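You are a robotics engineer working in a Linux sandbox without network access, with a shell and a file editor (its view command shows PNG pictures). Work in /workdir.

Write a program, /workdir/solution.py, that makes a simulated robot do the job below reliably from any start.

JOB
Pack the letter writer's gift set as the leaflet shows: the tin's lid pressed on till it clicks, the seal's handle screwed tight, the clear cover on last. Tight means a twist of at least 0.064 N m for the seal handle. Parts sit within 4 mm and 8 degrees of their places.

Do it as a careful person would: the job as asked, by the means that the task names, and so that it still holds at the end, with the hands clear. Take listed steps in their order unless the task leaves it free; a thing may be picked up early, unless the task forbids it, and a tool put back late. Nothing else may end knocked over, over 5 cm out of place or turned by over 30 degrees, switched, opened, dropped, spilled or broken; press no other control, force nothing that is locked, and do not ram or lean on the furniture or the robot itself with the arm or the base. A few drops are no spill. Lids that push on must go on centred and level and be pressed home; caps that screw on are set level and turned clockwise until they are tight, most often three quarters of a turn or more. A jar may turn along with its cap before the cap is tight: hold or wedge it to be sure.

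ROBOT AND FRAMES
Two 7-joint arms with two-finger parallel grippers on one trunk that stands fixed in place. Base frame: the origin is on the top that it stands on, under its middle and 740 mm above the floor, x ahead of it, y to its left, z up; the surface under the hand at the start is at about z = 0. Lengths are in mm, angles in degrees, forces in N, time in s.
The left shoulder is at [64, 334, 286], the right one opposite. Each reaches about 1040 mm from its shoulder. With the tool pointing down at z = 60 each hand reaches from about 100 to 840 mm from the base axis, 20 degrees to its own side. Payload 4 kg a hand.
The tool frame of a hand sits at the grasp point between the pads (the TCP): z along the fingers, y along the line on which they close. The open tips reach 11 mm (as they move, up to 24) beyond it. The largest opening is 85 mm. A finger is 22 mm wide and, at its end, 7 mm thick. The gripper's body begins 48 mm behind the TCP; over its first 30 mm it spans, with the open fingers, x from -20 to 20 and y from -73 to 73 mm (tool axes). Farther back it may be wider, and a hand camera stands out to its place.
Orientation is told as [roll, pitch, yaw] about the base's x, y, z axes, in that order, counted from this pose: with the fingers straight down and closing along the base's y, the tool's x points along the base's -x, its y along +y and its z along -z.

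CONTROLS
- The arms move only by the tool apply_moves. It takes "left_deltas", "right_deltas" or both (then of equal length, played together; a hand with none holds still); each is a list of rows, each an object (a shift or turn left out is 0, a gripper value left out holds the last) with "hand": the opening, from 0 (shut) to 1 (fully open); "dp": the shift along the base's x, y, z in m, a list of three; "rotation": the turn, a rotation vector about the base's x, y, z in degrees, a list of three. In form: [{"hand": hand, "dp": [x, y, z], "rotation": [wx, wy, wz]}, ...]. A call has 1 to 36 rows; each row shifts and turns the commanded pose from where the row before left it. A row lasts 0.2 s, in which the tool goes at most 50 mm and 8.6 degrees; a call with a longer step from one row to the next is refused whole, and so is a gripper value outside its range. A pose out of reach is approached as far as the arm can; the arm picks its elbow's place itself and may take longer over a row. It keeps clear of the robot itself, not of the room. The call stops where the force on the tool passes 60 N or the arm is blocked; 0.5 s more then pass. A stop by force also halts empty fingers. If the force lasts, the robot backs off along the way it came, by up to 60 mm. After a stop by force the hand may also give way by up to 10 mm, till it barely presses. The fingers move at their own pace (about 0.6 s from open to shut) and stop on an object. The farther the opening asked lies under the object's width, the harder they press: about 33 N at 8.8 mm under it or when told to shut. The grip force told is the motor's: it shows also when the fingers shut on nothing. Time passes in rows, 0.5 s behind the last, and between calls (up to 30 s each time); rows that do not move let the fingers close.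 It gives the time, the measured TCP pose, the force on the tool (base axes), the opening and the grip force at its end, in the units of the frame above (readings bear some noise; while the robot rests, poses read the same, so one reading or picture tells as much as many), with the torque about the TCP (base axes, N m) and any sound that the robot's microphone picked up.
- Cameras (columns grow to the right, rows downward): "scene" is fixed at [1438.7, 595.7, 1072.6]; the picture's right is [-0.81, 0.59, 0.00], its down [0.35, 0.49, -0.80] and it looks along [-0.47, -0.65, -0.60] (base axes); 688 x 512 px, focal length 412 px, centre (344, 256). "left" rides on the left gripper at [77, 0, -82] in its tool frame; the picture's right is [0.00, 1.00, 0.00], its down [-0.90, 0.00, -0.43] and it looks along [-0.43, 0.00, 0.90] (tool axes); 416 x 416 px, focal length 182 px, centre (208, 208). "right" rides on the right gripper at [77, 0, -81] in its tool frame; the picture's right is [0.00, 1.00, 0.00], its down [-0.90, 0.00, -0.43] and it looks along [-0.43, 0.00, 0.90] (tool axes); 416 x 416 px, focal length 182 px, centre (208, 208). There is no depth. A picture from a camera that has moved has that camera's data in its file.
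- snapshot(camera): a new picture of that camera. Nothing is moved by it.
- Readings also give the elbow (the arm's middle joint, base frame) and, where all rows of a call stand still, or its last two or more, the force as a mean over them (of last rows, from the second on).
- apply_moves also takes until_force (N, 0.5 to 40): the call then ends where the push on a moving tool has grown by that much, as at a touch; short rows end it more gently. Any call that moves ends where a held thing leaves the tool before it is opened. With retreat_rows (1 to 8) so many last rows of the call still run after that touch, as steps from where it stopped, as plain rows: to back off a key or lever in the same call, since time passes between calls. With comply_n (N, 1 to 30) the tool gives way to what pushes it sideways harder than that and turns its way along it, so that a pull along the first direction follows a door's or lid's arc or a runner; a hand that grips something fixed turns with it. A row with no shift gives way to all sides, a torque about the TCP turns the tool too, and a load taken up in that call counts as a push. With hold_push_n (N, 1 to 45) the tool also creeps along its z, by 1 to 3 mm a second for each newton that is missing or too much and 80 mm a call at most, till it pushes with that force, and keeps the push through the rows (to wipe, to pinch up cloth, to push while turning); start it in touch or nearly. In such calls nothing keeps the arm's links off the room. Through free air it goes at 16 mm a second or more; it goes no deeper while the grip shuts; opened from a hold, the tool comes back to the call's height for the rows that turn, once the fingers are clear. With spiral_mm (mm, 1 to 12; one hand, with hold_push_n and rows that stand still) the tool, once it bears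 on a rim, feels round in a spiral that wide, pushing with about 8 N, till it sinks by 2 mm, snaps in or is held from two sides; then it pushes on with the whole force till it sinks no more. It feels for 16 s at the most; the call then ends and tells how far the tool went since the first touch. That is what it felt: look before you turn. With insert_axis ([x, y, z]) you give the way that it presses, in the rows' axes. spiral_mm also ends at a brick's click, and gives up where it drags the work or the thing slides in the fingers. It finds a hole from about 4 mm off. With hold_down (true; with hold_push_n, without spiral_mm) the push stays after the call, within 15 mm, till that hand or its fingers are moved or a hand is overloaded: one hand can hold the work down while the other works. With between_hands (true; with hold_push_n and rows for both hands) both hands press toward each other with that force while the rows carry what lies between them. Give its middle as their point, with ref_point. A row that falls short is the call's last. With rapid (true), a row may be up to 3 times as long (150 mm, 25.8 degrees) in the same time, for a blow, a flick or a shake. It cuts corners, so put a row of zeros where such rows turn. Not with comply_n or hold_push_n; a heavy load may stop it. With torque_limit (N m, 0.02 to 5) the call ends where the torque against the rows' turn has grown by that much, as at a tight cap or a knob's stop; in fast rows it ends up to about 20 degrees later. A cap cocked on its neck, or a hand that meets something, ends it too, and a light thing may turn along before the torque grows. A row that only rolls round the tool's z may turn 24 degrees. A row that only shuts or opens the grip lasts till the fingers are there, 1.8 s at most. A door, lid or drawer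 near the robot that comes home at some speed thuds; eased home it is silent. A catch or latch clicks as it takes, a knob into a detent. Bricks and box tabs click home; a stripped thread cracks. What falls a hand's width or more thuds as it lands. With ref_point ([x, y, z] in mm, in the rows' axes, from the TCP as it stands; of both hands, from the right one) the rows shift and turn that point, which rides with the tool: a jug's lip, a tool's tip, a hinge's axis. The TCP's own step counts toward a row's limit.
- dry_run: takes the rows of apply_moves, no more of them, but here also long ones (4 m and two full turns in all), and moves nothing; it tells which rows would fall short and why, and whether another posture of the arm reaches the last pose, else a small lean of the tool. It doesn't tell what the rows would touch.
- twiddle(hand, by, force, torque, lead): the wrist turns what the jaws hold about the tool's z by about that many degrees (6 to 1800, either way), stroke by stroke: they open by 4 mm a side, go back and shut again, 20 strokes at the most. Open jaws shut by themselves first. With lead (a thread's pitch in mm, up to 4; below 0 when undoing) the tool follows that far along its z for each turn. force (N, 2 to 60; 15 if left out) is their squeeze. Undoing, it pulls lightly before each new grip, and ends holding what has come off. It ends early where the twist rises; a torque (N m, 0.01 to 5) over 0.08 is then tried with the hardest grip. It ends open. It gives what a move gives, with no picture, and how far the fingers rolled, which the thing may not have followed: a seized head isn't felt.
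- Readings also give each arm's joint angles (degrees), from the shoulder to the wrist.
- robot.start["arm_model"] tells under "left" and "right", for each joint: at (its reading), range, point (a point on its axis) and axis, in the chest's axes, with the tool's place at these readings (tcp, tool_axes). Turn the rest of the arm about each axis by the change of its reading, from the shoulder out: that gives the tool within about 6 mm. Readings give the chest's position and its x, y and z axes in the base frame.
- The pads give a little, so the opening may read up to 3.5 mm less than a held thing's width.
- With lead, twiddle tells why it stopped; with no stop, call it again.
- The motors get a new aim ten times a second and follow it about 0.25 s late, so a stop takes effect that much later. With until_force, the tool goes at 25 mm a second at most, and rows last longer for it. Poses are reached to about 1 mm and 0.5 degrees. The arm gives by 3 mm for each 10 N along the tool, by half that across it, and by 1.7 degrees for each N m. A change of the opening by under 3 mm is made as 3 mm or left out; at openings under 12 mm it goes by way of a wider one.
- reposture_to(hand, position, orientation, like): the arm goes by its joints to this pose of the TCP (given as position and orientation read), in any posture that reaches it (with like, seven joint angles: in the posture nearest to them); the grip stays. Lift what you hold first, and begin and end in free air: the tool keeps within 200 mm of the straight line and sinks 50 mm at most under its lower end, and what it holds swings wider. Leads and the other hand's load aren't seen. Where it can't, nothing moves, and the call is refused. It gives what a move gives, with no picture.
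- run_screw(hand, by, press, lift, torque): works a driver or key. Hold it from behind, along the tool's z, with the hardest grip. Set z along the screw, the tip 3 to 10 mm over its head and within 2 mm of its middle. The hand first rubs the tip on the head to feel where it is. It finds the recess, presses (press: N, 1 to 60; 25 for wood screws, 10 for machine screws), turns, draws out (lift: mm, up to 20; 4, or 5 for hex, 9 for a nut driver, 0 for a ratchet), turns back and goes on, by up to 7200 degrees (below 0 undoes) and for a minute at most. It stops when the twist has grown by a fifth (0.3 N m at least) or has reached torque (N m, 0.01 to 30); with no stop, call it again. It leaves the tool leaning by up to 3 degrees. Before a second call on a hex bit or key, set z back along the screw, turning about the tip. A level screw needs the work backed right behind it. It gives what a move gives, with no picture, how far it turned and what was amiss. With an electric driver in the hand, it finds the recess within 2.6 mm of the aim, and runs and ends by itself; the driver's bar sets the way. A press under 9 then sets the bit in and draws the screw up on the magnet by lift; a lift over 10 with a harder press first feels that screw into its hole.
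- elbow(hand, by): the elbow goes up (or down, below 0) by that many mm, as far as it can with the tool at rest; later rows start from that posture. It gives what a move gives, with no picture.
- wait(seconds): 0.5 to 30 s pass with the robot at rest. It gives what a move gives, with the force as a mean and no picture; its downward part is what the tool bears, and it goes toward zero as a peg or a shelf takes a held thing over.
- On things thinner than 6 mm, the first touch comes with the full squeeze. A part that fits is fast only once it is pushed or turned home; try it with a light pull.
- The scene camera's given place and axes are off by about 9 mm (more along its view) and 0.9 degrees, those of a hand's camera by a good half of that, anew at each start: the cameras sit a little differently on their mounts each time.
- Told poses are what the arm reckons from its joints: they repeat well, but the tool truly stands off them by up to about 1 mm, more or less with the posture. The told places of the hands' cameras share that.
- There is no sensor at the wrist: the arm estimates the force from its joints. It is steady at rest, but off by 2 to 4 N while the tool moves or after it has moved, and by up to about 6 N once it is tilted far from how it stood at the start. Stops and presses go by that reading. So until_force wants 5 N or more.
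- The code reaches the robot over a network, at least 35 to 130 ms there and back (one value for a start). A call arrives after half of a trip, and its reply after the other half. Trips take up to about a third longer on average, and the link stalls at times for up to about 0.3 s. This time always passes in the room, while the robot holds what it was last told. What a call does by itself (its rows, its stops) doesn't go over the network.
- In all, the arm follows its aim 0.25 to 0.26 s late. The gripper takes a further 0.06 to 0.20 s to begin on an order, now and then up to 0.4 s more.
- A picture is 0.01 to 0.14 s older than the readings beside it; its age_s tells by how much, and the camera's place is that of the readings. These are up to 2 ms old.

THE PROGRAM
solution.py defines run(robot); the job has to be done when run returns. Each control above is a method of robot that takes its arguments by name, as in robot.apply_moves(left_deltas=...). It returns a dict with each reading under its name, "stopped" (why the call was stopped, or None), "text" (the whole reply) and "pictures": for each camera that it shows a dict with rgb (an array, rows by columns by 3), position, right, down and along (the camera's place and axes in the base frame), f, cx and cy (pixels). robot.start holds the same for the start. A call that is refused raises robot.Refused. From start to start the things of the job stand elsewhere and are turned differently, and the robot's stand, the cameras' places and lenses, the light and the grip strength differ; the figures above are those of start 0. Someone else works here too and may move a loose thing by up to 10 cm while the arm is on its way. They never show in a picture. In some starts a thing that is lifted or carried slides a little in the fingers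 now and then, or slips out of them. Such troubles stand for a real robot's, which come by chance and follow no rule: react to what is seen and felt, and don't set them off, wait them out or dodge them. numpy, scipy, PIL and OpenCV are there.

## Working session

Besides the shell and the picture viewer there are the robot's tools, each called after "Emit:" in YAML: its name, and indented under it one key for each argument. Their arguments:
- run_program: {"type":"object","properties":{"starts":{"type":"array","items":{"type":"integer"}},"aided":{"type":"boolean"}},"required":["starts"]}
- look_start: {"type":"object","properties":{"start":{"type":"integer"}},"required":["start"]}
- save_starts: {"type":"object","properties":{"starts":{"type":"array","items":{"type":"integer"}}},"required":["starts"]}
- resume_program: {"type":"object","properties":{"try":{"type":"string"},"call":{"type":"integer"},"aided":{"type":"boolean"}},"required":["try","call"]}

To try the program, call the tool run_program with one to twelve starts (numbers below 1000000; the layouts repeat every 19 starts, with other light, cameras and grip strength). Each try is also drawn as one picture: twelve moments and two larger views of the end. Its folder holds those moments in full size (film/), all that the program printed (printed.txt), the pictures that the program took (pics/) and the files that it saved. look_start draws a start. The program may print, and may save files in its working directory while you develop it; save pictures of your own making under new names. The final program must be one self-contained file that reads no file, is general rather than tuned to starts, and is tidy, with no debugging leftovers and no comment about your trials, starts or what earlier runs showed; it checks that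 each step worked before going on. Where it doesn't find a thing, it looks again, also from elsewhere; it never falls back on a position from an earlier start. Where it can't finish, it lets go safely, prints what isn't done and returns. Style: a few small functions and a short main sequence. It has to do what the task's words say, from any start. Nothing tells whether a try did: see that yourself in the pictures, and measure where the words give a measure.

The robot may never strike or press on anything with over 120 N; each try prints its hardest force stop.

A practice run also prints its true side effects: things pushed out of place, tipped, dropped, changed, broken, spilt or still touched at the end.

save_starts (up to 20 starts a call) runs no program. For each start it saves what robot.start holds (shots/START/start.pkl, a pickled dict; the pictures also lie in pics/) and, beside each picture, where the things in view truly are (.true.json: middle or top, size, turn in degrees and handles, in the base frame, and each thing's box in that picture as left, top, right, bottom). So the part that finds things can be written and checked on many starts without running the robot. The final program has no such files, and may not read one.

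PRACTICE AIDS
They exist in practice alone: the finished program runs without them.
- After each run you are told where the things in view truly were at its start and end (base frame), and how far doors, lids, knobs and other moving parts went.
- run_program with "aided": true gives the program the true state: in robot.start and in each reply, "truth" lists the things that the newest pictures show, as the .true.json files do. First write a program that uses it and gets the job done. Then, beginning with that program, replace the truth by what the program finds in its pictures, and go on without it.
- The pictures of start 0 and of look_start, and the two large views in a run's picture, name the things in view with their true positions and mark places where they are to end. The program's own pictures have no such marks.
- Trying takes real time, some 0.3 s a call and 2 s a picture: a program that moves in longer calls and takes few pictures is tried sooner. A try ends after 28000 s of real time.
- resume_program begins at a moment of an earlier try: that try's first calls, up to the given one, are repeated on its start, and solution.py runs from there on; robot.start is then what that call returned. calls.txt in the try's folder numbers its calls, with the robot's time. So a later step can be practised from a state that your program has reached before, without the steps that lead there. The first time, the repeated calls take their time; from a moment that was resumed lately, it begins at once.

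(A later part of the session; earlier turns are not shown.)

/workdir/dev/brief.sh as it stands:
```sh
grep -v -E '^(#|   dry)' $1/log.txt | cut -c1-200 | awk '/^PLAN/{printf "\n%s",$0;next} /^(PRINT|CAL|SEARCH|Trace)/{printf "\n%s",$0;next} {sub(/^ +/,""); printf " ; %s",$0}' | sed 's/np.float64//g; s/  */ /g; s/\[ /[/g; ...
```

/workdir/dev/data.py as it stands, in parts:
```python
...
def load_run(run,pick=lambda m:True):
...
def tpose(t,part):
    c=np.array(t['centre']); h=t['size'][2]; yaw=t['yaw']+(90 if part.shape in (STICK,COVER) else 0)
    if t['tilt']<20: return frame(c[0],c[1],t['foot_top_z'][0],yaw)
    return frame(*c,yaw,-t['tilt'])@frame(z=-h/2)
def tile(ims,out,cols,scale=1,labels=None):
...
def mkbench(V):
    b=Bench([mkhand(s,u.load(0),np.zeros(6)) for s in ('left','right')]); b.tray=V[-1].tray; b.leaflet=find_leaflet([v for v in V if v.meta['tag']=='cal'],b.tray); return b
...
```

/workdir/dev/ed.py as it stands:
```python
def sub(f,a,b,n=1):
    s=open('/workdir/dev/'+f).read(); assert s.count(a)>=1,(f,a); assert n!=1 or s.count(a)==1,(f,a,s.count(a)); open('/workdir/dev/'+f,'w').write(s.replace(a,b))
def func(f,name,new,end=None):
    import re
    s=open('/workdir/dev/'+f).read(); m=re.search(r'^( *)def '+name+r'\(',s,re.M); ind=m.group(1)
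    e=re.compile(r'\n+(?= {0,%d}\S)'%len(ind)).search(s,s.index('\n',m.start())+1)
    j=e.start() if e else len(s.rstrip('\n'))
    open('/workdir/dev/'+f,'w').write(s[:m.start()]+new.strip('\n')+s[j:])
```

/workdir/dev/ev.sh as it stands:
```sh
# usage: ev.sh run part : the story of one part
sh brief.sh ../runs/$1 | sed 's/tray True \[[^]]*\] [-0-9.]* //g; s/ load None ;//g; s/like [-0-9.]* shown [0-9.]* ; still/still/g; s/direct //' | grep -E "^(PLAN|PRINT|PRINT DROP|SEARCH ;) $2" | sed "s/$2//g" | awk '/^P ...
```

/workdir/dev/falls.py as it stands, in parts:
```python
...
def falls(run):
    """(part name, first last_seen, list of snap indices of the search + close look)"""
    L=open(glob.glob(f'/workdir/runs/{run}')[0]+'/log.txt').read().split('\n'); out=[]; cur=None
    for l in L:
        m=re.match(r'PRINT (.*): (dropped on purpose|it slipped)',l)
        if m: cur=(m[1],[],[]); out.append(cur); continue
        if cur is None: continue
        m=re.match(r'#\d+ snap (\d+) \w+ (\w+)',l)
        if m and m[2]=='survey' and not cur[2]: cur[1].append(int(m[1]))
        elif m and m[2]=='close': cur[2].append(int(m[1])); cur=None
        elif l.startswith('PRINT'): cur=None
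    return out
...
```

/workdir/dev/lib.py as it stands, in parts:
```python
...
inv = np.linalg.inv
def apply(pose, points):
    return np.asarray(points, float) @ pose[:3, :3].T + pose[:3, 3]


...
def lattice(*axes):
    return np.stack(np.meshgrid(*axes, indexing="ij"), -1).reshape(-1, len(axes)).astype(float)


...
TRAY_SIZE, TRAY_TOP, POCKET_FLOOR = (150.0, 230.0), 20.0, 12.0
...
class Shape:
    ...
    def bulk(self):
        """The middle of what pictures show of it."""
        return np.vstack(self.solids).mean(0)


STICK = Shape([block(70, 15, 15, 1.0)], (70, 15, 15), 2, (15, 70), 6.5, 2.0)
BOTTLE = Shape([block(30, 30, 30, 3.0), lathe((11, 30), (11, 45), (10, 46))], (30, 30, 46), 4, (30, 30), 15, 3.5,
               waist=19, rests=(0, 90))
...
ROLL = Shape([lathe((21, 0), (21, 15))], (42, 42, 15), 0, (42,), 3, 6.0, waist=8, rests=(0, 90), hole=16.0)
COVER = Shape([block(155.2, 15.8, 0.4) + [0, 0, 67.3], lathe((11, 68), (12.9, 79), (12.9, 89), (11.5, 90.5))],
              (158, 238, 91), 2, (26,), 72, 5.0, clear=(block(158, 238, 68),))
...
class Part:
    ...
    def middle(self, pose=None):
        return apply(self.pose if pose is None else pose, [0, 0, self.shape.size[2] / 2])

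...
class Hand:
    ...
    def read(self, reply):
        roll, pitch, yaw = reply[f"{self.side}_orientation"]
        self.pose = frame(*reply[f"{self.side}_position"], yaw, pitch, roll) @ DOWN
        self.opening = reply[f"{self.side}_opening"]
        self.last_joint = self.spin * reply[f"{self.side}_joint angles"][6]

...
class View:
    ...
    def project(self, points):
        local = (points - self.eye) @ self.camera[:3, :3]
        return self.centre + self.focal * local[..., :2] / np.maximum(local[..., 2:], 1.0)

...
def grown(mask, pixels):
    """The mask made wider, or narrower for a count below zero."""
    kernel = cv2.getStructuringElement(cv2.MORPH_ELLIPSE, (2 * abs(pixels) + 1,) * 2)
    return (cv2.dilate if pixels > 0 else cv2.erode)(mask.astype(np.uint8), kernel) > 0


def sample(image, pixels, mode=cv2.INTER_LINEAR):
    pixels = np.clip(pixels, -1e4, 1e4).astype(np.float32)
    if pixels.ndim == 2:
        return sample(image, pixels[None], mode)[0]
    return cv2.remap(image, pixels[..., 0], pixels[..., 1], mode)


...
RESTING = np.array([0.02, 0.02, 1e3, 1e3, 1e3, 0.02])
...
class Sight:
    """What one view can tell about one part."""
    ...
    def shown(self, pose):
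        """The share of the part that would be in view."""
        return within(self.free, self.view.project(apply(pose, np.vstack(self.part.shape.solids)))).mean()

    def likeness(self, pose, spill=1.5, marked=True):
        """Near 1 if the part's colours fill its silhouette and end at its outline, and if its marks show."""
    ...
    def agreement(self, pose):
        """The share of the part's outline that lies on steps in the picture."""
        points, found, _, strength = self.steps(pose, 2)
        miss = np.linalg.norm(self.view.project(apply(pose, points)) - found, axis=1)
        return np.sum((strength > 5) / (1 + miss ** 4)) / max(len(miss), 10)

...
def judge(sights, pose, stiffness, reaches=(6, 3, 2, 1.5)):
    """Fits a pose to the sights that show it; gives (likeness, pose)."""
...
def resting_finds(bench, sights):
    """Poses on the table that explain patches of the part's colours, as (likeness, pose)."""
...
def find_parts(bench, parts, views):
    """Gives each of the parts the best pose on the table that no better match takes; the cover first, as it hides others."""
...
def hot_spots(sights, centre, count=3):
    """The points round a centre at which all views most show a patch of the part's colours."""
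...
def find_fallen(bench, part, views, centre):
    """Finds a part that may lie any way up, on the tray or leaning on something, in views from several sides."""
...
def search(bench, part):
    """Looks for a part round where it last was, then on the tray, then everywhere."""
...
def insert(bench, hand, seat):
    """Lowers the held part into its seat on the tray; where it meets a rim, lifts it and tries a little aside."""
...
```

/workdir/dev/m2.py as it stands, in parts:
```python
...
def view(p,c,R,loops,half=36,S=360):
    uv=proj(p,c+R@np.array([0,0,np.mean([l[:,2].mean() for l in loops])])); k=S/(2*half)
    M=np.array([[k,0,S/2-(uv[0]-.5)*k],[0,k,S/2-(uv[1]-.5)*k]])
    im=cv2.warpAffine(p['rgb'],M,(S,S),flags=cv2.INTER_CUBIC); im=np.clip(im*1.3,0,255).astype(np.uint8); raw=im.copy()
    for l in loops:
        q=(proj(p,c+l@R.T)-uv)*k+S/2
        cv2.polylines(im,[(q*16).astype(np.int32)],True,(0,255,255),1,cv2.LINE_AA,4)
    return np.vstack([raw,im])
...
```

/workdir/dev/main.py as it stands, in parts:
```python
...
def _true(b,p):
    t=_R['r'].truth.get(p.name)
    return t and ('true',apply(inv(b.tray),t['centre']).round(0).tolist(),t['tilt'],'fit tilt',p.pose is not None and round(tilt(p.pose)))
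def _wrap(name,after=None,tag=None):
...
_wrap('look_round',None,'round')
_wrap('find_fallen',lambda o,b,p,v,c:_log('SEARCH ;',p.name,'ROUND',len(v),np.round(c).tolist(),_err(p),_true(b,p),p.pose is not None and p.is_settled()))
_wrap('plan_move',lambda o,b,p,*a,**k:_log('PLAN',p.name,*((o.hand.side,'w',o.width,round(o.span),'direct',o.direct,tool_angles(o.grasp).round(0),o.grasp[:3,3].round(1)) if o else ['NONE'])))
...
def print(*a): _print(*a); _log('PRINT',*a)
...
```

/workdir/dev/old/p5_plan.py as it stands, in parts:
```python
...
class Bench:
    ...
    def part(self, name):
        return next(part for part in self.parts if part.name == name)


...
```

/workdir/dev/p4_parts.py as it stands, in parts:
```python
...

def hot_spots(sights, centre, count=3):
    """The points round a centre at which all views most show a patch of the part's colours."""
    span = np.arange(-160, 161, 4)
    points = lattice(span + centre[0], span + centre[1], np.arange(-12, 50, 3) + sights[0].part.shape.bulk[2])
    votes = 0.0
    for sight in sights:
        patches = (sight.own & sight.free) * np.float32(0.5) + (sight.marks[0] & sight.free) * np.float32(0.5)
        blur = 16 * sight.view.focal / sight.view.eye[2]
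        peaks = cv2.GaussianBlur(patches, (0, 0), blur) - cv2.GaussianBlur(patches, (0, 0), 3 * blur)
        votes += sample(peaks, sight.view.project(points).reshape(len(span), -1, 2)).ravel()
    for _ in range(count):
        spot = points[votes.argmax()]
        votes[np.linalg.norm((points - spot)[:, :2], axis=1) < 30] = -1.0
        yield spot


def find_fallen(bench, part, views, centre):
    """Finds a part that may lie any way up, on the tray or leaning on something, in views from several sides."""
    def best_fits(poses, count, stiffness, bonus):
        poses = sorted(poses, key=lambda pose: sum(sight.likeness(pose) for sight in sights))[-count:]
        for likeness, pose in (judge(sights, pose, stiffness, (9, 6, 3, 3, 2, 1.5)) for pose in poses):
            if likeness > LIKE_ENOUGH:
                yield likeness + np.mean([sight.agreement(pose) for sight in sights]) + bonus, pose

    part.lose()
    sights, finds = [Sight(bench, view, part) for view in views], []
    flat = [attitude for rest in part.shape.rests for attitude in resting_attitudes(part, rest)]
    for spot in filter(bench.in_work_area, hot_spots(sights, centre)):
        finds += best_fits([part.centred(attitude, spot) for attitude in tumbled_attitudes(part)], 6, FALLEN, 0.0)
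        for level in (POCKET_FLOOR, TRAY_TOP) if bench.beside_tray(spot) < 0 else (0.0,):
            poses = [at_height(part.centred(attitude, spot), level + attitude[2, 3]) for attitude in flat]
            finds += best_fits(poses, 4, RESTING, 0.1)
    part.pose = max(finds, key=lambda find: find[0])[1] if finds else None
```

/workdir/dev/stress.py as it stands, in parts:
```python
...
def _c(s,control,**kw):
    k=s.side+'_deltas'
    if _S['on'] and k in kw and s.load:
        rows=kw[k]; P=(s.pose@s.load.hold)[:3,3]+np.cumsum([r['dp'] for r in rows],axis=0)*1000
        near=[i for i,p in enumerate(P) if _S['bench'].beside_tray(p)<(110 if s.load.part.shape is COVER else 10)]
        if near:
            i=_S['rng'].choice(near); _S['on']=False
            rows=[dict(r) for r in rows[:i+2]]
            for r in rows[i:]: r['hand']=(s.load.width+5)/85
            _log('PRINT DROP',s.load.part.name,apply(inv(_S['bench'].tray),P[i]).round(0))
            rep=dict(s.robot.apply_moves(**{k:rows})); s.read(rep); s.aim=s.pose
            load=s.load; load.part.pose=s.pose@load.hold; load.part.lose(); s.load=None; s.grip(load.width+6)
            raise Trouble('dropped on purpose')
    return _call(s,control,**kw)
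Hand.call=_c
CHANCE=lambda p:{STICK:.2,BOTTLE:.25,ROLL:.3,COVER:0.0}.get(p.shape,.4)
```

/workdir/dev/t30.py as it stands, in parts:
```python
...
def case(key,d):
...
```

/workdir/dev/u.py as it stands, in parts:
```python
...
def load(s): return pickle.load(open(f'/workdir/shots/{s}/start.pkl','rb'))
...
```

View /workdir/pics/a.png

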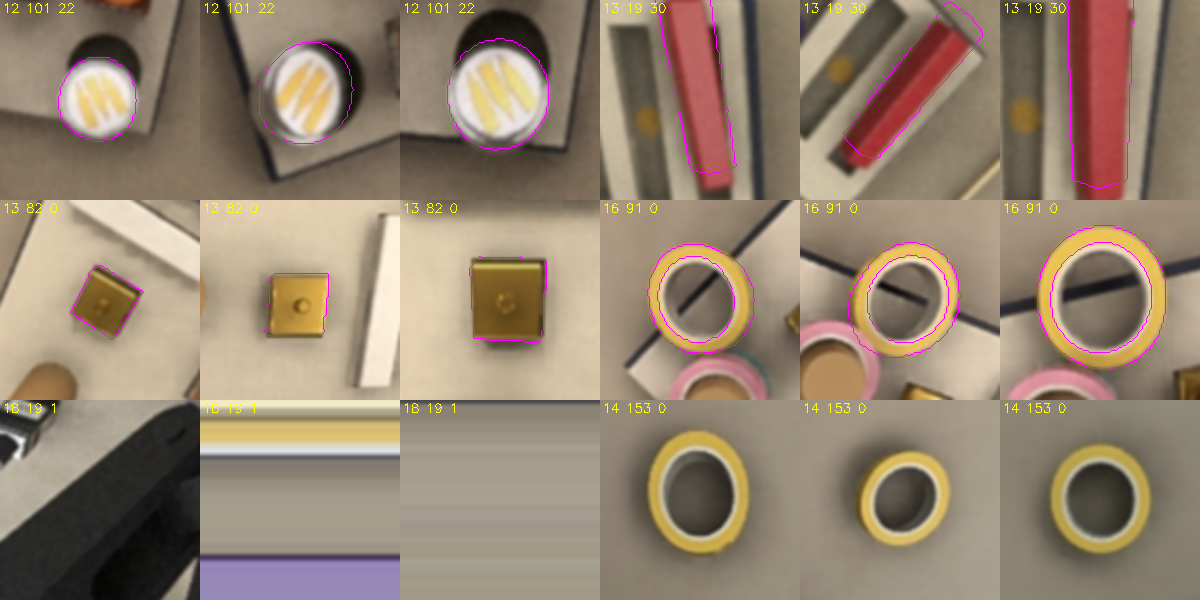

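```bash
cd /workdir/dev; cat > t33.py <<'EOF'
from t30 import *
D=pickle.load(open('falls.pkl','rb'))
for key in [k for k in D if k[1:] in (('yellow tape roll',153),('yellow tape roll',91),('seal die',82),('red wax stick',19))]:
    b,p,V=case(key,D[key]); t=D[key]['truth'][p.name]; S=[Sight(b,v,p) for v in V]; T=tpose(t,p)
    print(key,[ (s-t['centre']).round(0).tolist() for s in hot_spots(S,p.last_seen)],[(round(float(s.likeness(T)),2),round(s.shown(T),2),round(s.agreement(T),2)) for s in S])
    l,P=judge(S,T,RESTING); print('   ',l,(p.middle(P)-t['centre']).round(1),[round(s.agreement(P),2) for s in S])
    find_fallen(b,p,V,p.last_seen)
    if p.pose is not None: print('   ',[(round(float(s.likeness(p.pose)),2),round(s.agreement(p.pose),2)) for s in S])
V=load_run('013_start8',lambda m:m['tag'] in('cal','survey') and m['n']<60); b=mkbench(V); S=[v for v in V if v.meta['tag']=='survey'][:5]
find_parts(b,b.parts,S); p=b.parts[14]; p.last_seen=None
print([(round(l,2),p.middle(P).round(0)) for l,P in resting_finds(b,[Sight(b,v,p) for v in S])], apply(inv(b.tray),[612,-381,0]))
EOF
python3 t33.py
```

```text
('015_start13', 'red wax stick', 19) [[15.0, 2.0, -4.0], [-17.0, -2.0, -10.0], [43.0, -10.0, -30.0]] [(0.37, np.float64(0.84), np.float64(0.21)), (0.67, np.float64(0.84), np.float64(0.43)), (0.55, np.float64(0.88), np.float64(0.26))]
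    0.5221294941125173 [ 8.  -0.7 -0. ] [np.float64(0.33), np.float64(0.24), np.float64(0.33)]
    [(0.81, np.float64(0.6)), (0.83, np.float64(0.77)), (0.81, np.float64(0.59))]
('015_start13', 'seal die', 82) [[-1.0, 2.0, -3.0], [-29.0, -10.0, -24.0], [-13.0, 30.0, -24.0]] [(0.74, np.float64(1.0), np.float64(0.26)), (0.82, np.float64(1.0), np.float64(0.27)), (0.58, np.float64(1.0), np.float64(0.19))]
    0.9825007518132528 [-3.   0.1 -0. ] [np.float64(0.79), np.float64(0.74), np.float64(0.51)]
    [(0.96, np.float64(0.82)), (1.0, np.float64(0.9)), (0.96, np.float64(0.76))]
('015_start16', 'yellow tape roll', 91) [[15.0, 10.0, -20.0], [-5.0, -14.0, -18.0], [-17.0, 14.0, -14.0]] [(0.91, np.float64(0.79), np.float64(0.76)), (0.9, np.float64(0.77), np.float64(0.42)), (0.91, np.float64(0.81), np.float64(0.42))]
    0.9810396432876587 [-0.2 -1.1 -0.5] [np.float64(0.87), np.float64(0.79), np.float64(1.0)]
    [(0.9, np.float64(0.72)), (0.9, np.float64(0.66)), (0.97, np.float64(0.92))]
('013_start14', 'yellow tape roll', 153) [[3.0, 14.0, 8.0], [-9.0, -14.0, -12.0], [23.0, -10.0, -12.0]] [(0.98, np.float64(1.0), np.float64(0.84)), (0.99, np.float64(1.0), np.float64(0.7)), (0.99, np.float64(1.0), np.float64(0.93))]
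    0.9829110703422456 [ 0.1  0.1 -0.5] [np.float64(0.85), np.float64(0.66), np.float64(0.89)]
[] [ 192.71726297 -381.67945603    0.        ]
```

```bash
cd /workdir/dev; cat > /tmp/e.py <<'EOF'
import sys; sys.path.insert(0,'/workdir/dev')
from ed import *
func('p4_parts.py','hot_spots','''
def hot_spots(sights, centre, count=3):
    """The points round a centre at which all views most show a patch of the part's colours."""
    shape, span = sights[0].part.shape, np.arange(-160, 161, 4)
    points = lattice(span + centre[0], span + centre[1], np.arange(-12, 50, 3) + shape.bulk[2])
    votes = 0.0
    for sight in sights:
        scale = sight.view.focal / (sight.view.eye[2] - TRAY_TOP)
        filling = round(1.2 * shape.hole * scale)
        patches = np.mean([grown(grown(mask & sight.free, filling), -filling) for mask in (sight.own, sight.marks[0])], 0)
        peaks = cv2.GaussianBlur(patches, (0, 0), 14 * scale) - cv2.GaussianBlur(patches, (0, 0), 42 * scale)
        votes += sample(peaks, sight.view.project(points).reshape(len(span), -1, 2)).ravel()
    for _ in range(count):
        spot = points[votes.argmax()]
        votes[np.linalg.norm((points - spot)[:, :2], axis=1) < 30] = -1.0
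        yield spot
''')
sub('p4_parts.py','RESTING, 0.1)','RESTING, 0.15)')
sub('stress.py','CHANCE=lambda p:{STICK:.2,BOTTLE:.25,ROLL:.3,COVER:0.0}.get(p.shape,.4)','CHANCE=lambda p:{STICK:.5,BOTTLE:.6,ROLL:.6,COVER:0.8}.get(p.shape,.8)')
sub('stress.py','else 10)','else 20)')
sub('falls.py',"m[2]=='survey' and not cur[2]","m[2] in('survey','round') and not cur[2]")
EOF
python3 /tmp/e.py; cat main.py stress.py > ms.py; sh build.sh ms.py; python3 t30.py; grep -c "snap.*survey" ../runs/014_start5/log.txt
```

```text
015_start12 101 nib tin 3 err [ 0.9 -1.3  2. ] tilt 0 true 22 [-45.  98.  29.]
015_start13 19 red wax stick 3 err [ 6.4  0.4 -1.1] tilt 46 true 30 [ 38. -97.  26.]
015_start13 82 seal die 3 err [-3.1 -0.2  8. ] tilt 0 true 0 [33. 28. 24.]
015_start16 91 yellow tape roll 3 err [-0.1 -0.5  3.6] tilt 16 true 0 [73. 63. 28.]
015_start18 19 gold wax stick NOT FOUND [ 41. 478.   8.] 1
bad 5 of 37 time 81
20
```

Emit:
run_program:
  starts: [7,12,15]
  aided: true

```text
start 7: the program ran to its end; ended at 1498 s after 1033 calls; force stops 0; side effects: none; picture: runs/017_start7/film.png
truly, at the start (base frame, mm): small blue ink bottle middle [273.0, 87.0, 23.0], turned -47.0 degrees; small green ink bottle middle [342.0, 71.0, 23.0], turned -162.0 degrees; small black ink bottle middle [278.0, -59.0, 23.0], turned -137.0 degrees; small orange ink bottle middle [301.0, 18.0, 23.0], turned -18.0 degrees; red wax stick middle [132.0, 0.0, 8.0], turned -9.0 degrees; gold wax stick middle [243.0, 136.0, 8.0], turned -70.0 degrees; purple wax stick middle [313.0, 271.0, 8.0], turned -74.0 degrees; white wax stick middle [112.0, 215.0, 8.0], turned 69.0 degrees; teal tape roll middle [767.0, -217.0, 8.0], turned -99.0 degrees; pink tape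 roll middle [542.0, 54.0, 8.0], turned -102.0 degrees; yellow tape roll middle [516.0, -26.0, 8.0], turned -11.0 degrees; nib tin middle [164.0, 99.0, 11.0], turned 160.0 degrees; seal die middle [470.0, 18.0, 12.0], turned 135.0 degrees; clear cover middle [648.0, -306.0, 46.0], turned 127.0 degrees; tin lid middle [442.0, 99.0, 5.0], turned 83.0 degrees; seal handle middle [677.0, -82.0, 12.0], turned 121.0 degrees
truly, at the end (base frame, mm): small blue ink bottle middle [468.0, -223.0, 35.0], turned -135.0 degrees; small green ink bottle middle [439.0, -193.0, 35.0], turned 135.0 degrees; small black ink bottle middle [409.0, -163.0, 35.0], turned -135.0 degrees; small orange ink bottle middle [379.0, -134.0, 35.0], turned -45.0 degrees; red wax stick middle [528.0, -177.0, 20.0], turned -45.0 degrees; gold wax stick middle [508.0, -157.0, 20.0], turned -46.0 degrees; purple wax stick middle [488.0, -136.0, 20.0], turned 134.0 degrees; white wax stick middle [467.0, -115.0, 20.0], turned -46.0 degrees; teal tape roll middle [404.0, -44.0, 28.0], turned 60.0 degrees; pink tape roll middle [404.0, -44.0, 43.0], turned -115.0 degrees; yellow tape roll middle [404.0, -45.0, 58.0], turned -35.0 degrees; nib tin middle [346.0, -100.0, 23.0], turned 153.0 degrees; seal die middle [440.0, -87.0, 24.0], turned 42.0 degrees; clear cover middle [439.0, -128.0, 54.0], turned 135.0 degrees; tin lid middle [346.0, -100.0, 33.0], turned 82.0 degrees; seal handle middle [440.0, -87.0, 49.0], turned 178.0 degrees
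gold wax stick: dropped on purpose
purple wax stick: dropped on purpose
purple wax stick: not found
white wax stick: dropped on purpose
blue ink bottle: dropped on purpose
orange ink bottle: dropped on purpose
nib tin: dropped on purpose
seal die: dropped on purpose
seal die: it is no longer there
teal tape roll: dropped on purpose
teal tape roll: something is in the fingers' way
teal tape roll: something is in the fingers' way
yellow tape roll: dropped on purpose
clear cover: dropped on purpose
The gift set is packed.

start 12: the program ran to its end; ended at 1419 s after 988 calls; force stops 0; side effects: none; picture: runs/017_start12/film.png
truly, at the start (base frame, mm): small blue ink bottle middle [416.0, 235.0, 23.0], turned 178.0 degrees; small green ink bottle middle [376.0, 142.0, 23.0], turned 147.0 degrees; small black ink bottle middle [596.0, 145.0, 23.0], turned -110.0 degrees; small orange ink bottle middle [521.0, 332.0, 23.0], turned -162.0 degrees; red wax stick middle [620.0, -4.0, 8.0], turned -97.0 degrees; gold wax stick middle [432.0, 330.0, 8.0], turned 24.0 degrees; purple wax stick middle [384.0, 326.0, 8.0], turned -5.0 degrees; white wax stick middle [553.0, -106.0, 8.0], turned -68.0 degrees; teal tape roll middle [547.0, -335.0, 8.0], turned 174.0 degrees; pink tape roll middle [588.0, -264.0, 8.0], turned -50.0 degrees; yellow tape roll middle [640.0, -342.0, 8.0], turned 128.0 degrees; nib tin middle [475.0, 247.0, 11.0], turned -123.0 degrees; seal die middle [579.0, -183.0, 12.0], turned 174.0 degrees; clear cover middle [367.0, -388.0, 46.0], turned -158.0 degrees; tin lid middle [549.0, 53.0, 5.0], turned 142.0 degrees; seal handle middle [463.0, 96.0, 12.0], turned 37.0 degrees
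truly, at the end (base frame, mm): small blue ink bottle middle [376.0, -183.0, 35.0], turned -179.0 degrees; small green ink bottle middle [376.0, -141.0, 35.0], turned -179.0 degrees; small black ink bottle middle [375.0, -100.0, 35.0], turned -180.0 degrees; small orange ink bottle middle [374.0, -57.0, 35.0], turned -179.0 degrees; red wax stick middle [451.0, -193.0, 20.0], turned -89.0 degrees; gold wax stick middle [451.0, -164.0, 20.0], turned 90.0 degrees; purple wax stick middle [450.0, -135.0, 20.0], turned -89.0 degrees; white wax stick middle [449.0, -107.0, 20.0], turned -89.0 degrees; teal tape roll middle [454.0, -11.0, 28.0], turned 156.0 degrees; pink tape roll middle [453.0, -10.0, 43.0], turned -50.0 degrees; yellow tape roll middle [453.0, -10.0, 58.0], turned 132.0 degrees; nib tin middle [379.0, 88.0, 11.0], turned 157.0 degrees; seal die middle [449.0, -67.0, 24.0], turned -91.0 degrees; clear cover middle [367.0, -388.0, 46.0], turned -158.0 degrees; tin lid middle [549.0, 53.0, 5.0], turned 142.0 degrees; seal handle middle [449.0, -67.0, 49.0], turned 95.0 degrees
red wax stick: dropped on purpose
purple wax stick: dropped on purpose
green ink bottle: dropped on purpose
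black ink bottle: dropped on purpose
orange ink bottle: dropped on purpose
orange ink bottle: it slipped out of the fingers
nib tin: dropped on purpose
nib tin: not found
seal die: dropped on purpose
teal tape roll: dropped on purpose
teal tape roll: it slipped out of the fingers
yellow tape roll: it is no longer there
nib tin: not found
Not packed: nib tin, tin lid, clear cover

start 15: the program ran to its end; ended at 1525 s after 1070 calls; force stops 0; side effects: none; picture: runs/017_start15/film.png
truly, at the start (base frame, mm): small blue ink bottle middle [596.0, 223.0, 23.0], turned 32.0 degrees; small green ink bottle middle [473.0, 182.0, 23.0], turned 53.0 degrees; small black ink bottle middle [423.0, 239.0, 23.0], turned 7.0 degrees; small orange ink bottle middle [176.0, 307.0, 23.0], turned 171.0 degrees; red wax stick middle [473.0, 296.0, 8.0], turned -6.0 degrees; gold wax stick middle [609.0, 291.0, 8.0], turned -135.0 degrees; purple wax stick middle [287.0, 74.0, 8.0], turned -179.0 degrees; white wax stick middle [436.0, 400.0, 8.0], turned 51.0 degrees; teal tape roll middle [552.0, -353.0, 8.0], turned -79.0 degrees; pink tape roll middle [610.0, -153.0, 8.0], turned -15.0 degrees; yellow tape roll middle [595.0, -271.0, 8.0], turned 29.0 degrees; nib tin middle [575.0, -20.0, 11.0], turned -33.0 degrees; seal die middle [548.0, -139.0, 12.0], turned 98.0 degrees; clear cover middle [389.0, -311.0, 46.0], turned -110.0 degrees; tin lid middle [606.0, 66.0, 5.0], turned 58.0 degrees; seal handle middle [581.0, 138.0, 12.0], turned 5.0 degrees
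truly, at the end (base frame, mm): small blue ink bottle middle [372.0, -71.0, 35.0], turned -2.0 degrees; small green ink bottle middle [373.0, -30.0, 35.0], turned 88.0 degrees; small black ink bottle middle [373.0, 12.0, 35.0], turned -2.0 degrees; small orange ink bottle middle [375.0, 54.0, 35.0], turned 178.0 degrees; red wax stick middle [445.0, -84.0, 20.0], turned -92.0 degrees; gold wax stick middle [447.0, -54.0, 20.0], turned -92.0 degrees; purple wax stick middle [448.0, -25.0, 20.0], turned -92.0 degrees; white wax stick middle [448.0, 4.0, 20.0], turned -91.0 degrees; teal tape roll middle [456.0, 98.0, 28.0], turned -47.0 degrees; pink tape roll middle [457.0, 99.0, 43.0], turned -18.0 degrees; yellow tape roll middle [457.0, 98.0, 58.0], turned 20.0 degrees; nib tin middle [376.0, 103.0, 23.0], turned 1.0 degrees; seal die middle [450.0, 42.0, 24.0], turned -92.0 degrees; clear cover middle [420.0, 15.0, 54.0], turned -92.0 degrees; tin lid middle [376.0, 103.0, 33.0], turned 36.0 degrees; seal handle middle [450.0, 42.0, 49.0], turned 45.0 degrees
red wax stick: dropped on purpose
gold wax stick: dropped on purpose
purple wax stick: dropped on purpose
white wax stick: dropped on purpose
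white wax stick: it slipped out of the fingers
blue ink bottle: dropped on purpose
green ink bottle: dropped on purpose
orange ink bottle: dropped on purpose
orange ink bottle: it is no longer there
nib tin: dropped on purpose
seal die: dropped on purpose
tin lid: dropped on purpose
seal handle: dropped on purpose
teal tape roll: dropped on purpose
teal tape roll: the tray is not where it was
clear cover: dropped on purpose
The gift set is packed.
```

```bash
cd /workdir/dev; for r in 7 12 15; do echo == $r; grep -E "^(SEARCH ;|PRINT|PLAN .*NONE)" ../runs/017_start$r/log.txt | grep -v "on purpose" | sed 's/np.float64//g; s/SEARCH ; //; s/ROUND//; s/, /,/g; s/\.0\b//g; s/fit tilt//' | cut -c1-170; done
```

```text
== 7
PRINT DROP gold wax stick [ 94. -12.  48.]
gold wax stick  3 [513,-91,55] ([-0.5,-0.2,0.5,-1.3],19) ('true',[102,-14,18],19,'',18) False
gold wax stick  3 [353,169,8] ([0.1,-0.3,-0.5,-0.2],0) ('true',[152,269,8],0,'',0) True
PRINT DROP purple wax stick [87. 22. 43.]
purple wax stick  3 [485,-67,51] None ('true',[94,25,25],7,'',False) False
purple wax stick  3 [438,-128,0] ([-13.5,0.5,-18.4,-31.4],7) ('true',[94,24,25],7,'',68) False
purple wax stick  3 [474,-43,7] None ('true',[93,25,25],7,'',False) False
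purple wax stick  3 [-77,154,7] None ('true',[93,25,25],7,'',False) False
PRINT purple wax stick: not found
PRINT DROP white wax stick [25. 14. 39.]
white wax stick  3 [468,-114,46] ([-0.7,0,-0.5,-0.5],0) ('true',[34,13,28],0,'',0) False
white wax stick  3 [352,169,8] ([0.5,-0.6,-0.5,0.2],0) ('true',[151,270,8],0,'',0) True
PRINT DROP blue ink bottle [ 52. -37.  48.]
blue ink bottle  3 [497,-141,70] ([-0.3,-0.7,-0.4,0],69) ('true',[45,-52,39],69,'',68) False
blue ink bottle  3 [268,84,23] ([0.1,-0.3,0,-0.3],0) ('true',[31,272,23],0,'',0) True
PRINT DROP orange ink bottle [-34.  79.  56.]
orange ink bottle  3 [369,-115,86] ([0.3,-0.3,-0.8,0],69) ('true',[-59,85,34],69,'',71) False
orange ink bottle  3 [247,-22,23] ([0.6,-0.5,0,0.7],0) ('true',[-60,211,23],0,'',0) True
PRINT DROP nib tin [-45.  86.  78.]
nib tin  3 [345,-100,89] ([-0.6,-0.8,2.1,0],0) ('true',[-43,85,23],0,'',26) False
nib tin  3 [289,-22,11] ([0.4,-1.4,-0,0],0) ('true',[-30,182,11],0,'',0) True
PRINT DROP seal die [30. 28. 39.]
seal die  3 [441,-88,51] ([0.5,-0.7,0,-1.5],0) ('true',[42,33,32],0,'',0) False
seal die  3 [587,-63,12] ([3.3,-3.6,-1.6,0],90) ('true',[149,-60,12],90,'',141) True
PRINT seal die: it is no longer there
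seal die  3 [589,-65,10] ([0.4,-0.3,-1.6,0],90) ('true',[149,-60,12],90,'',141) True
PRINT DROP teal tape roll [36. 86. 90.]
teal tape roll  3 [404,-44,98] ([-0.1,0,1.3,0],140) ('true',[87,65,19],140,'',41) False
PRINT teal tape roll: something is in the fingers' way
teal tape roll  3 [455,-21,20] ([0.3,-0.1,0.5,0],139) ('true',[87,65,19],139,'',41) False
PRINT teal tape roll: something is in the fingers' way
teal tape roll  3 [455,-21,20] ([-0.1,-0.1,0.5,0],139) ('true',[87,64,19],139,'',41) False
teal tape roll  3 [460,63,8] ([-0.3,-0.4,-0.5,0],180) ('true',[150,120,8],180,'',0) True
PRINT DROP yellow tape roll [49. 71. 90.]
yellow tape roll  3 [405,-45,97] ([-0.5,-1.2,-0.4,0],0) ('true',[74,58,43],0,'',4) False
yellow tape roll  3 [523,-1,8] ([0.2,-0.6,-0.5,0],0) ('true',[151,30,8],0,'',0) True
purple wax stick  3 [-77,154,7] None ('true',[70,56,28],0,'',False) False
purple wax stick  3 [439,-129,0] ([-0.2,-0.3,-0.5,0.4],0) ('true',[70,55,28],0,'',0) False
purple wax stick  3 [449,-40,28] ([0.3,-0.5,-0.5,0.3],0) ('true',[70,56,28],0,'',0) False
purple wax stick  3 [461,62,8] ([-0.3,-0.7,-0.5,-0.2],0) ('true',[152,120,8],0,'',0) True
PRINT DROP clear cover [ 55. -63.  89.]
clear cover  3 [502,-132,135] ([-0.6,0.1,-1,0.1],7) ('true',[74,-63,60],7,'',7) False
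clear cover  3 [671,-320,46] ([-0.5,0,-0.5,0],0) ('true',[31,-300,46],0,'',0) True
PRINT The gift set is packed.
== 12
PRINT DROP red wax stick [ 88. -47.  39.]
red wax stick  3 [494,-159,47] ([0.6,1.2,0.5,0],21) ('true',[98,-39,19],21,'',21) False
red wax stick  3 [600,261,8] ([0.6,1.1,-0.5,0],0) ('true',[180,361,8],0,'',0) True
PRINT DROP purple wax stick [  1. 107.  81.]
purple wax stick  3 [423,8,89] ([1.2,0,-0.5,-0.4],0) ('true',[1,111,28],0,'',0) False
purple wax stick  3 [600,263,8] ([0.9,1.8,-0.5,-0.3],0) ('true',[178,360,8],0,'',0) True
PRINT DROP green ink bottle [-60.  78.  45.]
green ink bottle  3 [365,-38,70] ([0.8,0.9,-0,-1.3],0) ('true',[-63,95,43],0,'',0) False
green ink bottle  3 [391,83,23] ([0.6,0.1,-0,1.8],0) ('true',[-30,180,23],0,'',0) True
PRINT DROP black ink bottle [63.  9. 48.]
black ink bottle  3 [463,-93,73] ([1,1.1,-0,0.8],0) ('true',[48,9,43],0,'',0) False
black ink bottle  3 [390,113,23] ([0.5,1.1,0,0.6],0) ('true',[-31,211,23],0,'',0) True
PRINT DROP orange ink bottle [-37.  59.  63.]
orange ink bottle  3 [377,-60,86] ([0.3,1.2,-0,-0.6],0) ('true',[-35,68,43],0,'',0) False
PRINT orange ink bottle: it slipped out of the fingers
orange ink bottle  3 [390,6,61] ([0,1.4,0,0.2],0) ('true',[-32,103,43],0,'',0) False
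orange ink bottle  3 [391,83,23] ([0,0.8,-0,1.1],0) ('true',[-30,179,23],0,'',0) True
PRINT DROP nib tin [-43. 107.  79.]
nib tin  3 [376,-11,89] None ('true',[-41,185,11],180,'',False) False
nib tin  3 [421,-97,0] None ('true',[-41,185,11],180,'',False) False
PRINT nib tin: not found
PRINT DROP seal die [30. 28. 43.]
seal die  3 [451,-68,55] ([-0.2,0.6,0,-1.6],0) ('true',[30,28,24],0,'',0) False
seal die  3 [390,113,12] ([-0.3,-2.1,-4,0],141) ('true',[-34,237,11],141,'',164) False
seal die  3 [450,203,12] ([0.9,0,-0.6,0],141) ('true',[29,305,11],141,'',141) True
PRINT DROP teal tape roll [69. 28. 89.]
teal tape roll  3 [478,-47,97] ([1.1,0.9,-0.5,0],0) ('true',[67,31,28],0,'',0) False
teal tape roll  3 [570,-63,8] ([-0.3,1.3,-0.5,0],0) ('true',[150,30,8],0,'',0) True
PRINT teal tape roll: it slipped out of the fingers
teal tape roll  3 [524,-38,71] ([0.6,1,-0.5,0],0) ('true',[132,39,8],0,'',0) True
PRINT yellow tape roll: it is no longer there
yellow tape roll  3 [641,-341,8] ([0.6,0.8,-0.5,0],0) ('true',[211,-157,8],0,'',0) True
yellow tape roll  3 [634,-247,8] ([0.6,0.9,-0.5,0],0) ('true',[211,-157,8],0,'',0) True
nib tin  3 [376,-11,89] None ('true',[-39,183,11],180,'',False) False
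nib tin  3 [420,-94,0] None ('true',[-38,182,11],180,'',False) False
PRINT nib tin: not found
PRINT Not packed: nib tin,tin lid,clear cover
== 15
PRINT DROP red wax stick [ 89. -49.  41.]
red wax stick  3 [495,-62,46] ([-0.9,0.4,-1.2,0],22) ('true',[97,-45,20],22,'',23) False
red wax stick  3 [508,271,8] ([0.3,1,-0.5,0.1],0) ('true',[91,269,8],0,'',0) True
PRINT DROP gold wax stick [ 72. -21.  47.]
gold wax stick  3 [479,-37,54] ([-0.8,-0.1,2,0],28) ('true',[86,-14,23],28,'',33) False
gold wax stick  3 [569,330,8] ([-0.3,0.6,-0.5,-0.1],0) ('true',[152,330,8],0,'',0) True
PRINT DROP purple wax stick [-89.  54.  40.]
purple wax stick  3 [344,45,46] ([-0.4,0.2,0.2,0],26) ('true',[-93,55,19],26,'',28) False
purple wax stick  3 [510,271,8] ([0.7,0.8,-0.5,-0.7],0) ('true',[90,272,8],0,'',0) True
PRINT DROP white wax stick [ -8. 110.  81.]
white wax stick  3 [421,91,88] ([-1.1,-0.1,-0.5,0],180) ('true',[-6,145,8],180,'',0) True
PRINT white wax stick: it slipped out of the fingers
white wax stick  3 [451,-12,49] ([-0.2,-0.4,-4.5,0],173) ('true',[32,-11,24],173,'',0) False
white wax stick  3 [510,270,8] ([0.3,0.4,-0.5,0],180) ('true',[90,270,8],180,'',0) True
PRINT DROP blue ink bottle [-45. -88.  48.]
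blue ink bottle  3 [579,170,69] ([0.3,0.7,-0,1.4],0) ('true',[151,203,23],0,'',0) True
PRINT DROP green ink bottle [-38.  98.  39.]
green ink bottle  3 [379,85,62] ([-0.7,-0.5,0.9,0],23) ('true',[-45,95,41],23,'',22) False
green ink bottle  3 [360,181,23] ([0.7,0.2,-0,-3.2],0) ('true',[-58,181,23],0,'',0) True
PRINT DROP orange ink bottle [-56.  64.  62.]
orange ink bottle  3 [375,39,85] ([0.1,-0.3,0,-0.4],0) ('true',[-49,59,43],0,'',0) False
orange ink bottle  3 [509,182,15] ([0.5,0.8,-0,0],90) ('true',[90,180,15],90,'',90) True
PRINT orange ink bottle: it is no longer there
orange ink bottle  3 [510,183,15] ([0.2,0.7,-0,0],90) ('true',[90,180,15],90,'',90) True
PRINT DROP nib tin [-26.  80.  81.]
nib tin  3 [376,88,89] ([0.6,1.2,-0,0],0) ('true',[-24,80,31],0,'',0) False
nib tin  3 [390,182,11] ([0.7,1.1,-0,0],0) ('true',[-30,179,11],0,'',0) True
PRINT DROP seal die [90. 22. 39.]
seal die  3 [492,28,51] ([0,0.6,0,1.8],0) ('true',[97,25,12],0,'',0) True
PRINT DROP tin lid [-45.  86.  78.]
tin lid  3 [374,86,84] ([0.1,0.3,0.8,0],0) ('true',[-44,86,34],0,'',6) False
tin lid  3 [390,182,5] ([0.2,0.7,-0,0],0) ('true',[-29,179,5],0,'',0) True
PRINT DROP seal handle [69. 32. 55.]
seal handle  3 [471,31,76] ([-0.9,0.5,-0.4,0],84) ('true',[101,29,12],84,'',84) True
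PRINT DROP teal tape roll [95. -3. 63.]
teal tape roll  3 [512,4,84] ([-1,1.2,1,0],12) ('true',[99,-5,12],12,'',11) False
teal tape roll  3 [569,-7,8] ([-0.9,0.3,-0.5,0],0) ('true',[152,0,8],0,'',0) True
PRINT teal tape roll: the tray is not where it was
PRINT DROP clear cover [ -9. -83.  90.]
clear cover  3 [410,-46,135] ([-0.4,0.6,0.5,-0.4],7) ('true',[-11,-65,62],7,'',8) False
clear cover  3 [408,-285,46] ([-1,1,-0.5,0.1],0) ('true',[1,-300,46],0,'',0) True
PRINT The gift set is packed.
```

```bash
cd /workdir/dev; sh ev.sh 017_start7 "teal tape roll" 260 | head -14; grep -n -B3 -A1 "something is in the fingers" ../runs/017_start7/log.txt | cut -c1-330; sh ev.sh 017_start15 "orange ink bottle" 260 | sed -n 4,14p; grep -B6 "orange ink bottle: it is no longer" ../runs/017_start15/log.txt | cut -c1-200
cat > t34.py <<'EOF'
from data import *
import sys,re
# usage: run "log pattern" n_before : tiles of the n pictures before each matching log line
ims=[];lab=[]
for run,pat,name,n in zip(*[iter(sys.argv[1:])]*4):
    L=open(glob.glob(f'/workdir/runs/{run}')[0]+'/log.txt').read().split('\n'); snaps=[]; want=[]
    for l in L:
        m=re.match(r'#\d+ snap (\d+)',l)
        if m: snaps.append(int(m[1]))
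        if re.search(pat,l): want+=snaps[-int(n):]; break
    i=iter(range(10**6)); V={v.k:v for v in load_run(run,lambda m:next(i) in want)}
    for k in want:
        v=V[k]; t=v.meta['truth'][name]; c=v.project(np.array(t['centre'],float)); ims.append(cv2.resize(cv2.getRectSubPix(v.rgb,(130,130),tuple(map(float,c))),(260,260),interpolation=cv2.INTER_CUBIC)); lab.append(f"{run[-2:]} {k} {name[:9]} {t['tilt']}")
tile(ims,'a.png',6,1,lab)
EOF
python3 t34.py 017_start7 "purple wax stick ROUND" "purple wax stick" 3 017_start12 "nib tin ROUND" "nib tin" 3 017_start7 "seal die: it is no" "seal die" 6 017_start7 "teal tape roll: something" "teal tape roll" 4 017_start15 "orange ink bottle: it is no" "orange ink bottle" 2
```

```text
PLAN  right w 42 42 True [-148. 15. 0.] [763. -220. 27.5]
  close ([0.3,-0.7,-0.5,0.0],0) ; still True ([0.3,-0.7,-0.5,0.0],0) ; felt [-0.2 -0.1 0.3] ; hold [-2.2 -0. 28.4]
PRINT DROP  [36. 86. 90.]
PRINT : dropped on purpose ; load None
SEARCH ;  ROUND 3 [404.0,-44.0,98.0] ([-0.1,0.0,1.3,0.0],140) ('true',[87.0,65.0,19.0],140,'fit tilt',41) False
PLAN  left w 42 42 False [43. 40. -0.] [463.3 -13.2 33.9] ; still True ([-0.1,0.0,1.3,0.0],140) ; felt [-0. -0.7 20.8]
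PRINT : something is in the fingers' way ; load None
SEARCH ;  ROUND 3 [455.0,-21.0,20.0] ([0.3,-0.1,0.5,0.0],139) ('true',[87.0,65.0,19.0],139,'fit tilt',41) False
PLAN  left w 42 42 False [45. 40. -0.] [463.3 -13. 33.1] ; still True ([0.3,-0.1,0.5,0.0],139) ; felt [1.2 0.5 14.3]
PRINT : something is in the fingers' way ; load None
SEARCH ;  ROUND 3 [455.0,-21.0,20.0] ([-0.1,-0.1,0.5,0.0],139) ('true',[87.0,64.0,19.0],139,'fit tilt',41) False
PLAN  left w 42 42 False [45. 60. 0.] [467.1 -8.9 29.6] ; still True ([-0.1,-0.1,0.5,0.0],139) ; felt [-0.6 -0.1 -0.6] ; hold [-3.2 0. 26.8] ; felt [0.7 0. 4.2]
SEARCH ;  ROUND 3 [460.0,63.0,8.0] ([-0.3,-0.4,-0.5,0.0],180) ('true',[150.0,120.0,8.0],180,'fit tilt',0) True
PLAN  left w 42 42 True [145. -0. 0.] [459.7 62.6 25.4]
1076-   still True ([-0.1, 0.0, 1.3, 0.0], 140)
1077-#493 [1080|1965] apply left n=7 {'until_force': 7.0} p=[463.3, -13.9, 54.7] o=[0.1, 40.1, 42.9] F=[-0.6, 0.6, -1.3] op=52.3 g=0.1 q=[4, 64, -33, 74, -8, 64, 116] stopped in row 6 (left hand): the force on the tool changed by as much as was asked; the commanded pose now lies on the row's line, as far along as the tool got
1078-   felt [-0.  -0.7 20.8]
1079:PRINT teal tape roll: something is in the fingers' way
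1080-#494 [1081|1966] apply left n=1  p=[463.2, -13.9, 54.6] o=[0.2, 40.1, 42.9] F=[-0.8, 0.8, -1.2] op=58.3 g=0.0 q=[4, 64, -33, 74, -8, 64, 116] 
--
1103-   still True ([0.3, -0.1, 0.5, 0.0], 139)
1104-#506 [1111|2004] apply left n=7 {'until_force': 7.0} p=[464.5, -12.5, 47.4] o=[-0.2, 40.0, 45.1] F=[-0.5, 0.6, -0.6] op=52.3 g=0.1 q=[-5, 73, -56, 76, 17, 62, 98] stopped in row 7 (left hand): the force on the tool changed by as much as was asked; the commanded pose now lies on the row's line, as far along as the tool got
1105-   felt [ 1.2  0.5 14.3]
1106:PRINT teal tape roll: something is in the fingers' way
1107-#507 [1112|2006] apply left n=1  p=[463.6, -12.8, 47.3] o=[-0.2, 40.0, 44.6] F=[-0.8, -0.3, -1.5] op=58.3 g=0.1 q=[-5, 73, -56, 75, 17, 62, 98] 
PRINT : dropped on purpose ; load None
SEARCH ;  ROUND 3 [375.0,39.0,85.0] ([0.1,-0.3,0.0,-0.4],0) ('true',[-49.0,59.0,43.0],0,'fit tilt',0) False
PLAN  left w 30 30 False [84. -30. 0.] [369.8 47.6 61.1] ; still True ([0.1,-0.3,0.0,-0.4],0) ; felt [0.5 -0.3 -0.5] ; hold [9.6 -0. 41.7] ; felt [-0.4 0. 4.2]
SEARCH ;  ROUND 3 [509.0,182.0,15.0] ([0.5,0.8,-0.0,0.0],90) ('true',[90.0,180.0,15.0],90,'fit tilt',90) True
PLAN  left w 30 30 False [-90. -42. 0.] [509.6 191.4 29. ]
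  close ([0.7,1.0,-0.0,0.0],90) ; still False ([0.7,1.0,-0.0,0.0],90)
PRINT : it is no longer there
SEARCH ;  ROUND 3 [510.0,183.0,15.0] ([0.2,0.7,-0.0,0.0],90) ('true',[90.0,180.0,15.0],90,'fit tilt',90) True
PLAN  left w 30 30 False [90. 50. -0.] [509.2 193.9 27.7]
  close ([0.7,0.5,-0.0,0.0],90) ; still True ([0.7,0.5,-0.0,0.0],90) ; felt [0.2 -0.3 0.3] ; hold [12.1 -0. 34.2] ; felt [-0.6 0. 4.7]
PLAN  left w 30 30 True [180. -0. 0.] [569.3 212.5 38.8]
PLAN orange ink bottle left w 30 30 direct False [-90. -42.   0.] [509.8 191.6  29. ]
   close ([0.7, 1.0, -0.0, 0.0], 90)
   dry left_ every row is in reach 0.2
#367 [740|1352] apply left n=14  p=[509.9, 191.8, 63.3] o=[0.1, -42.0, -90.5] F=[-0.4, -0.7, 2.7] op=40.0 g=0.0 q=[11, 50, 31, 106, -72, 71, -25] 
#368 snap 112 left sighted
   still False ([0.7, 1.0, -0.0, 0.0], 90)
PRINT orange ink bottle: it is no longer there
```

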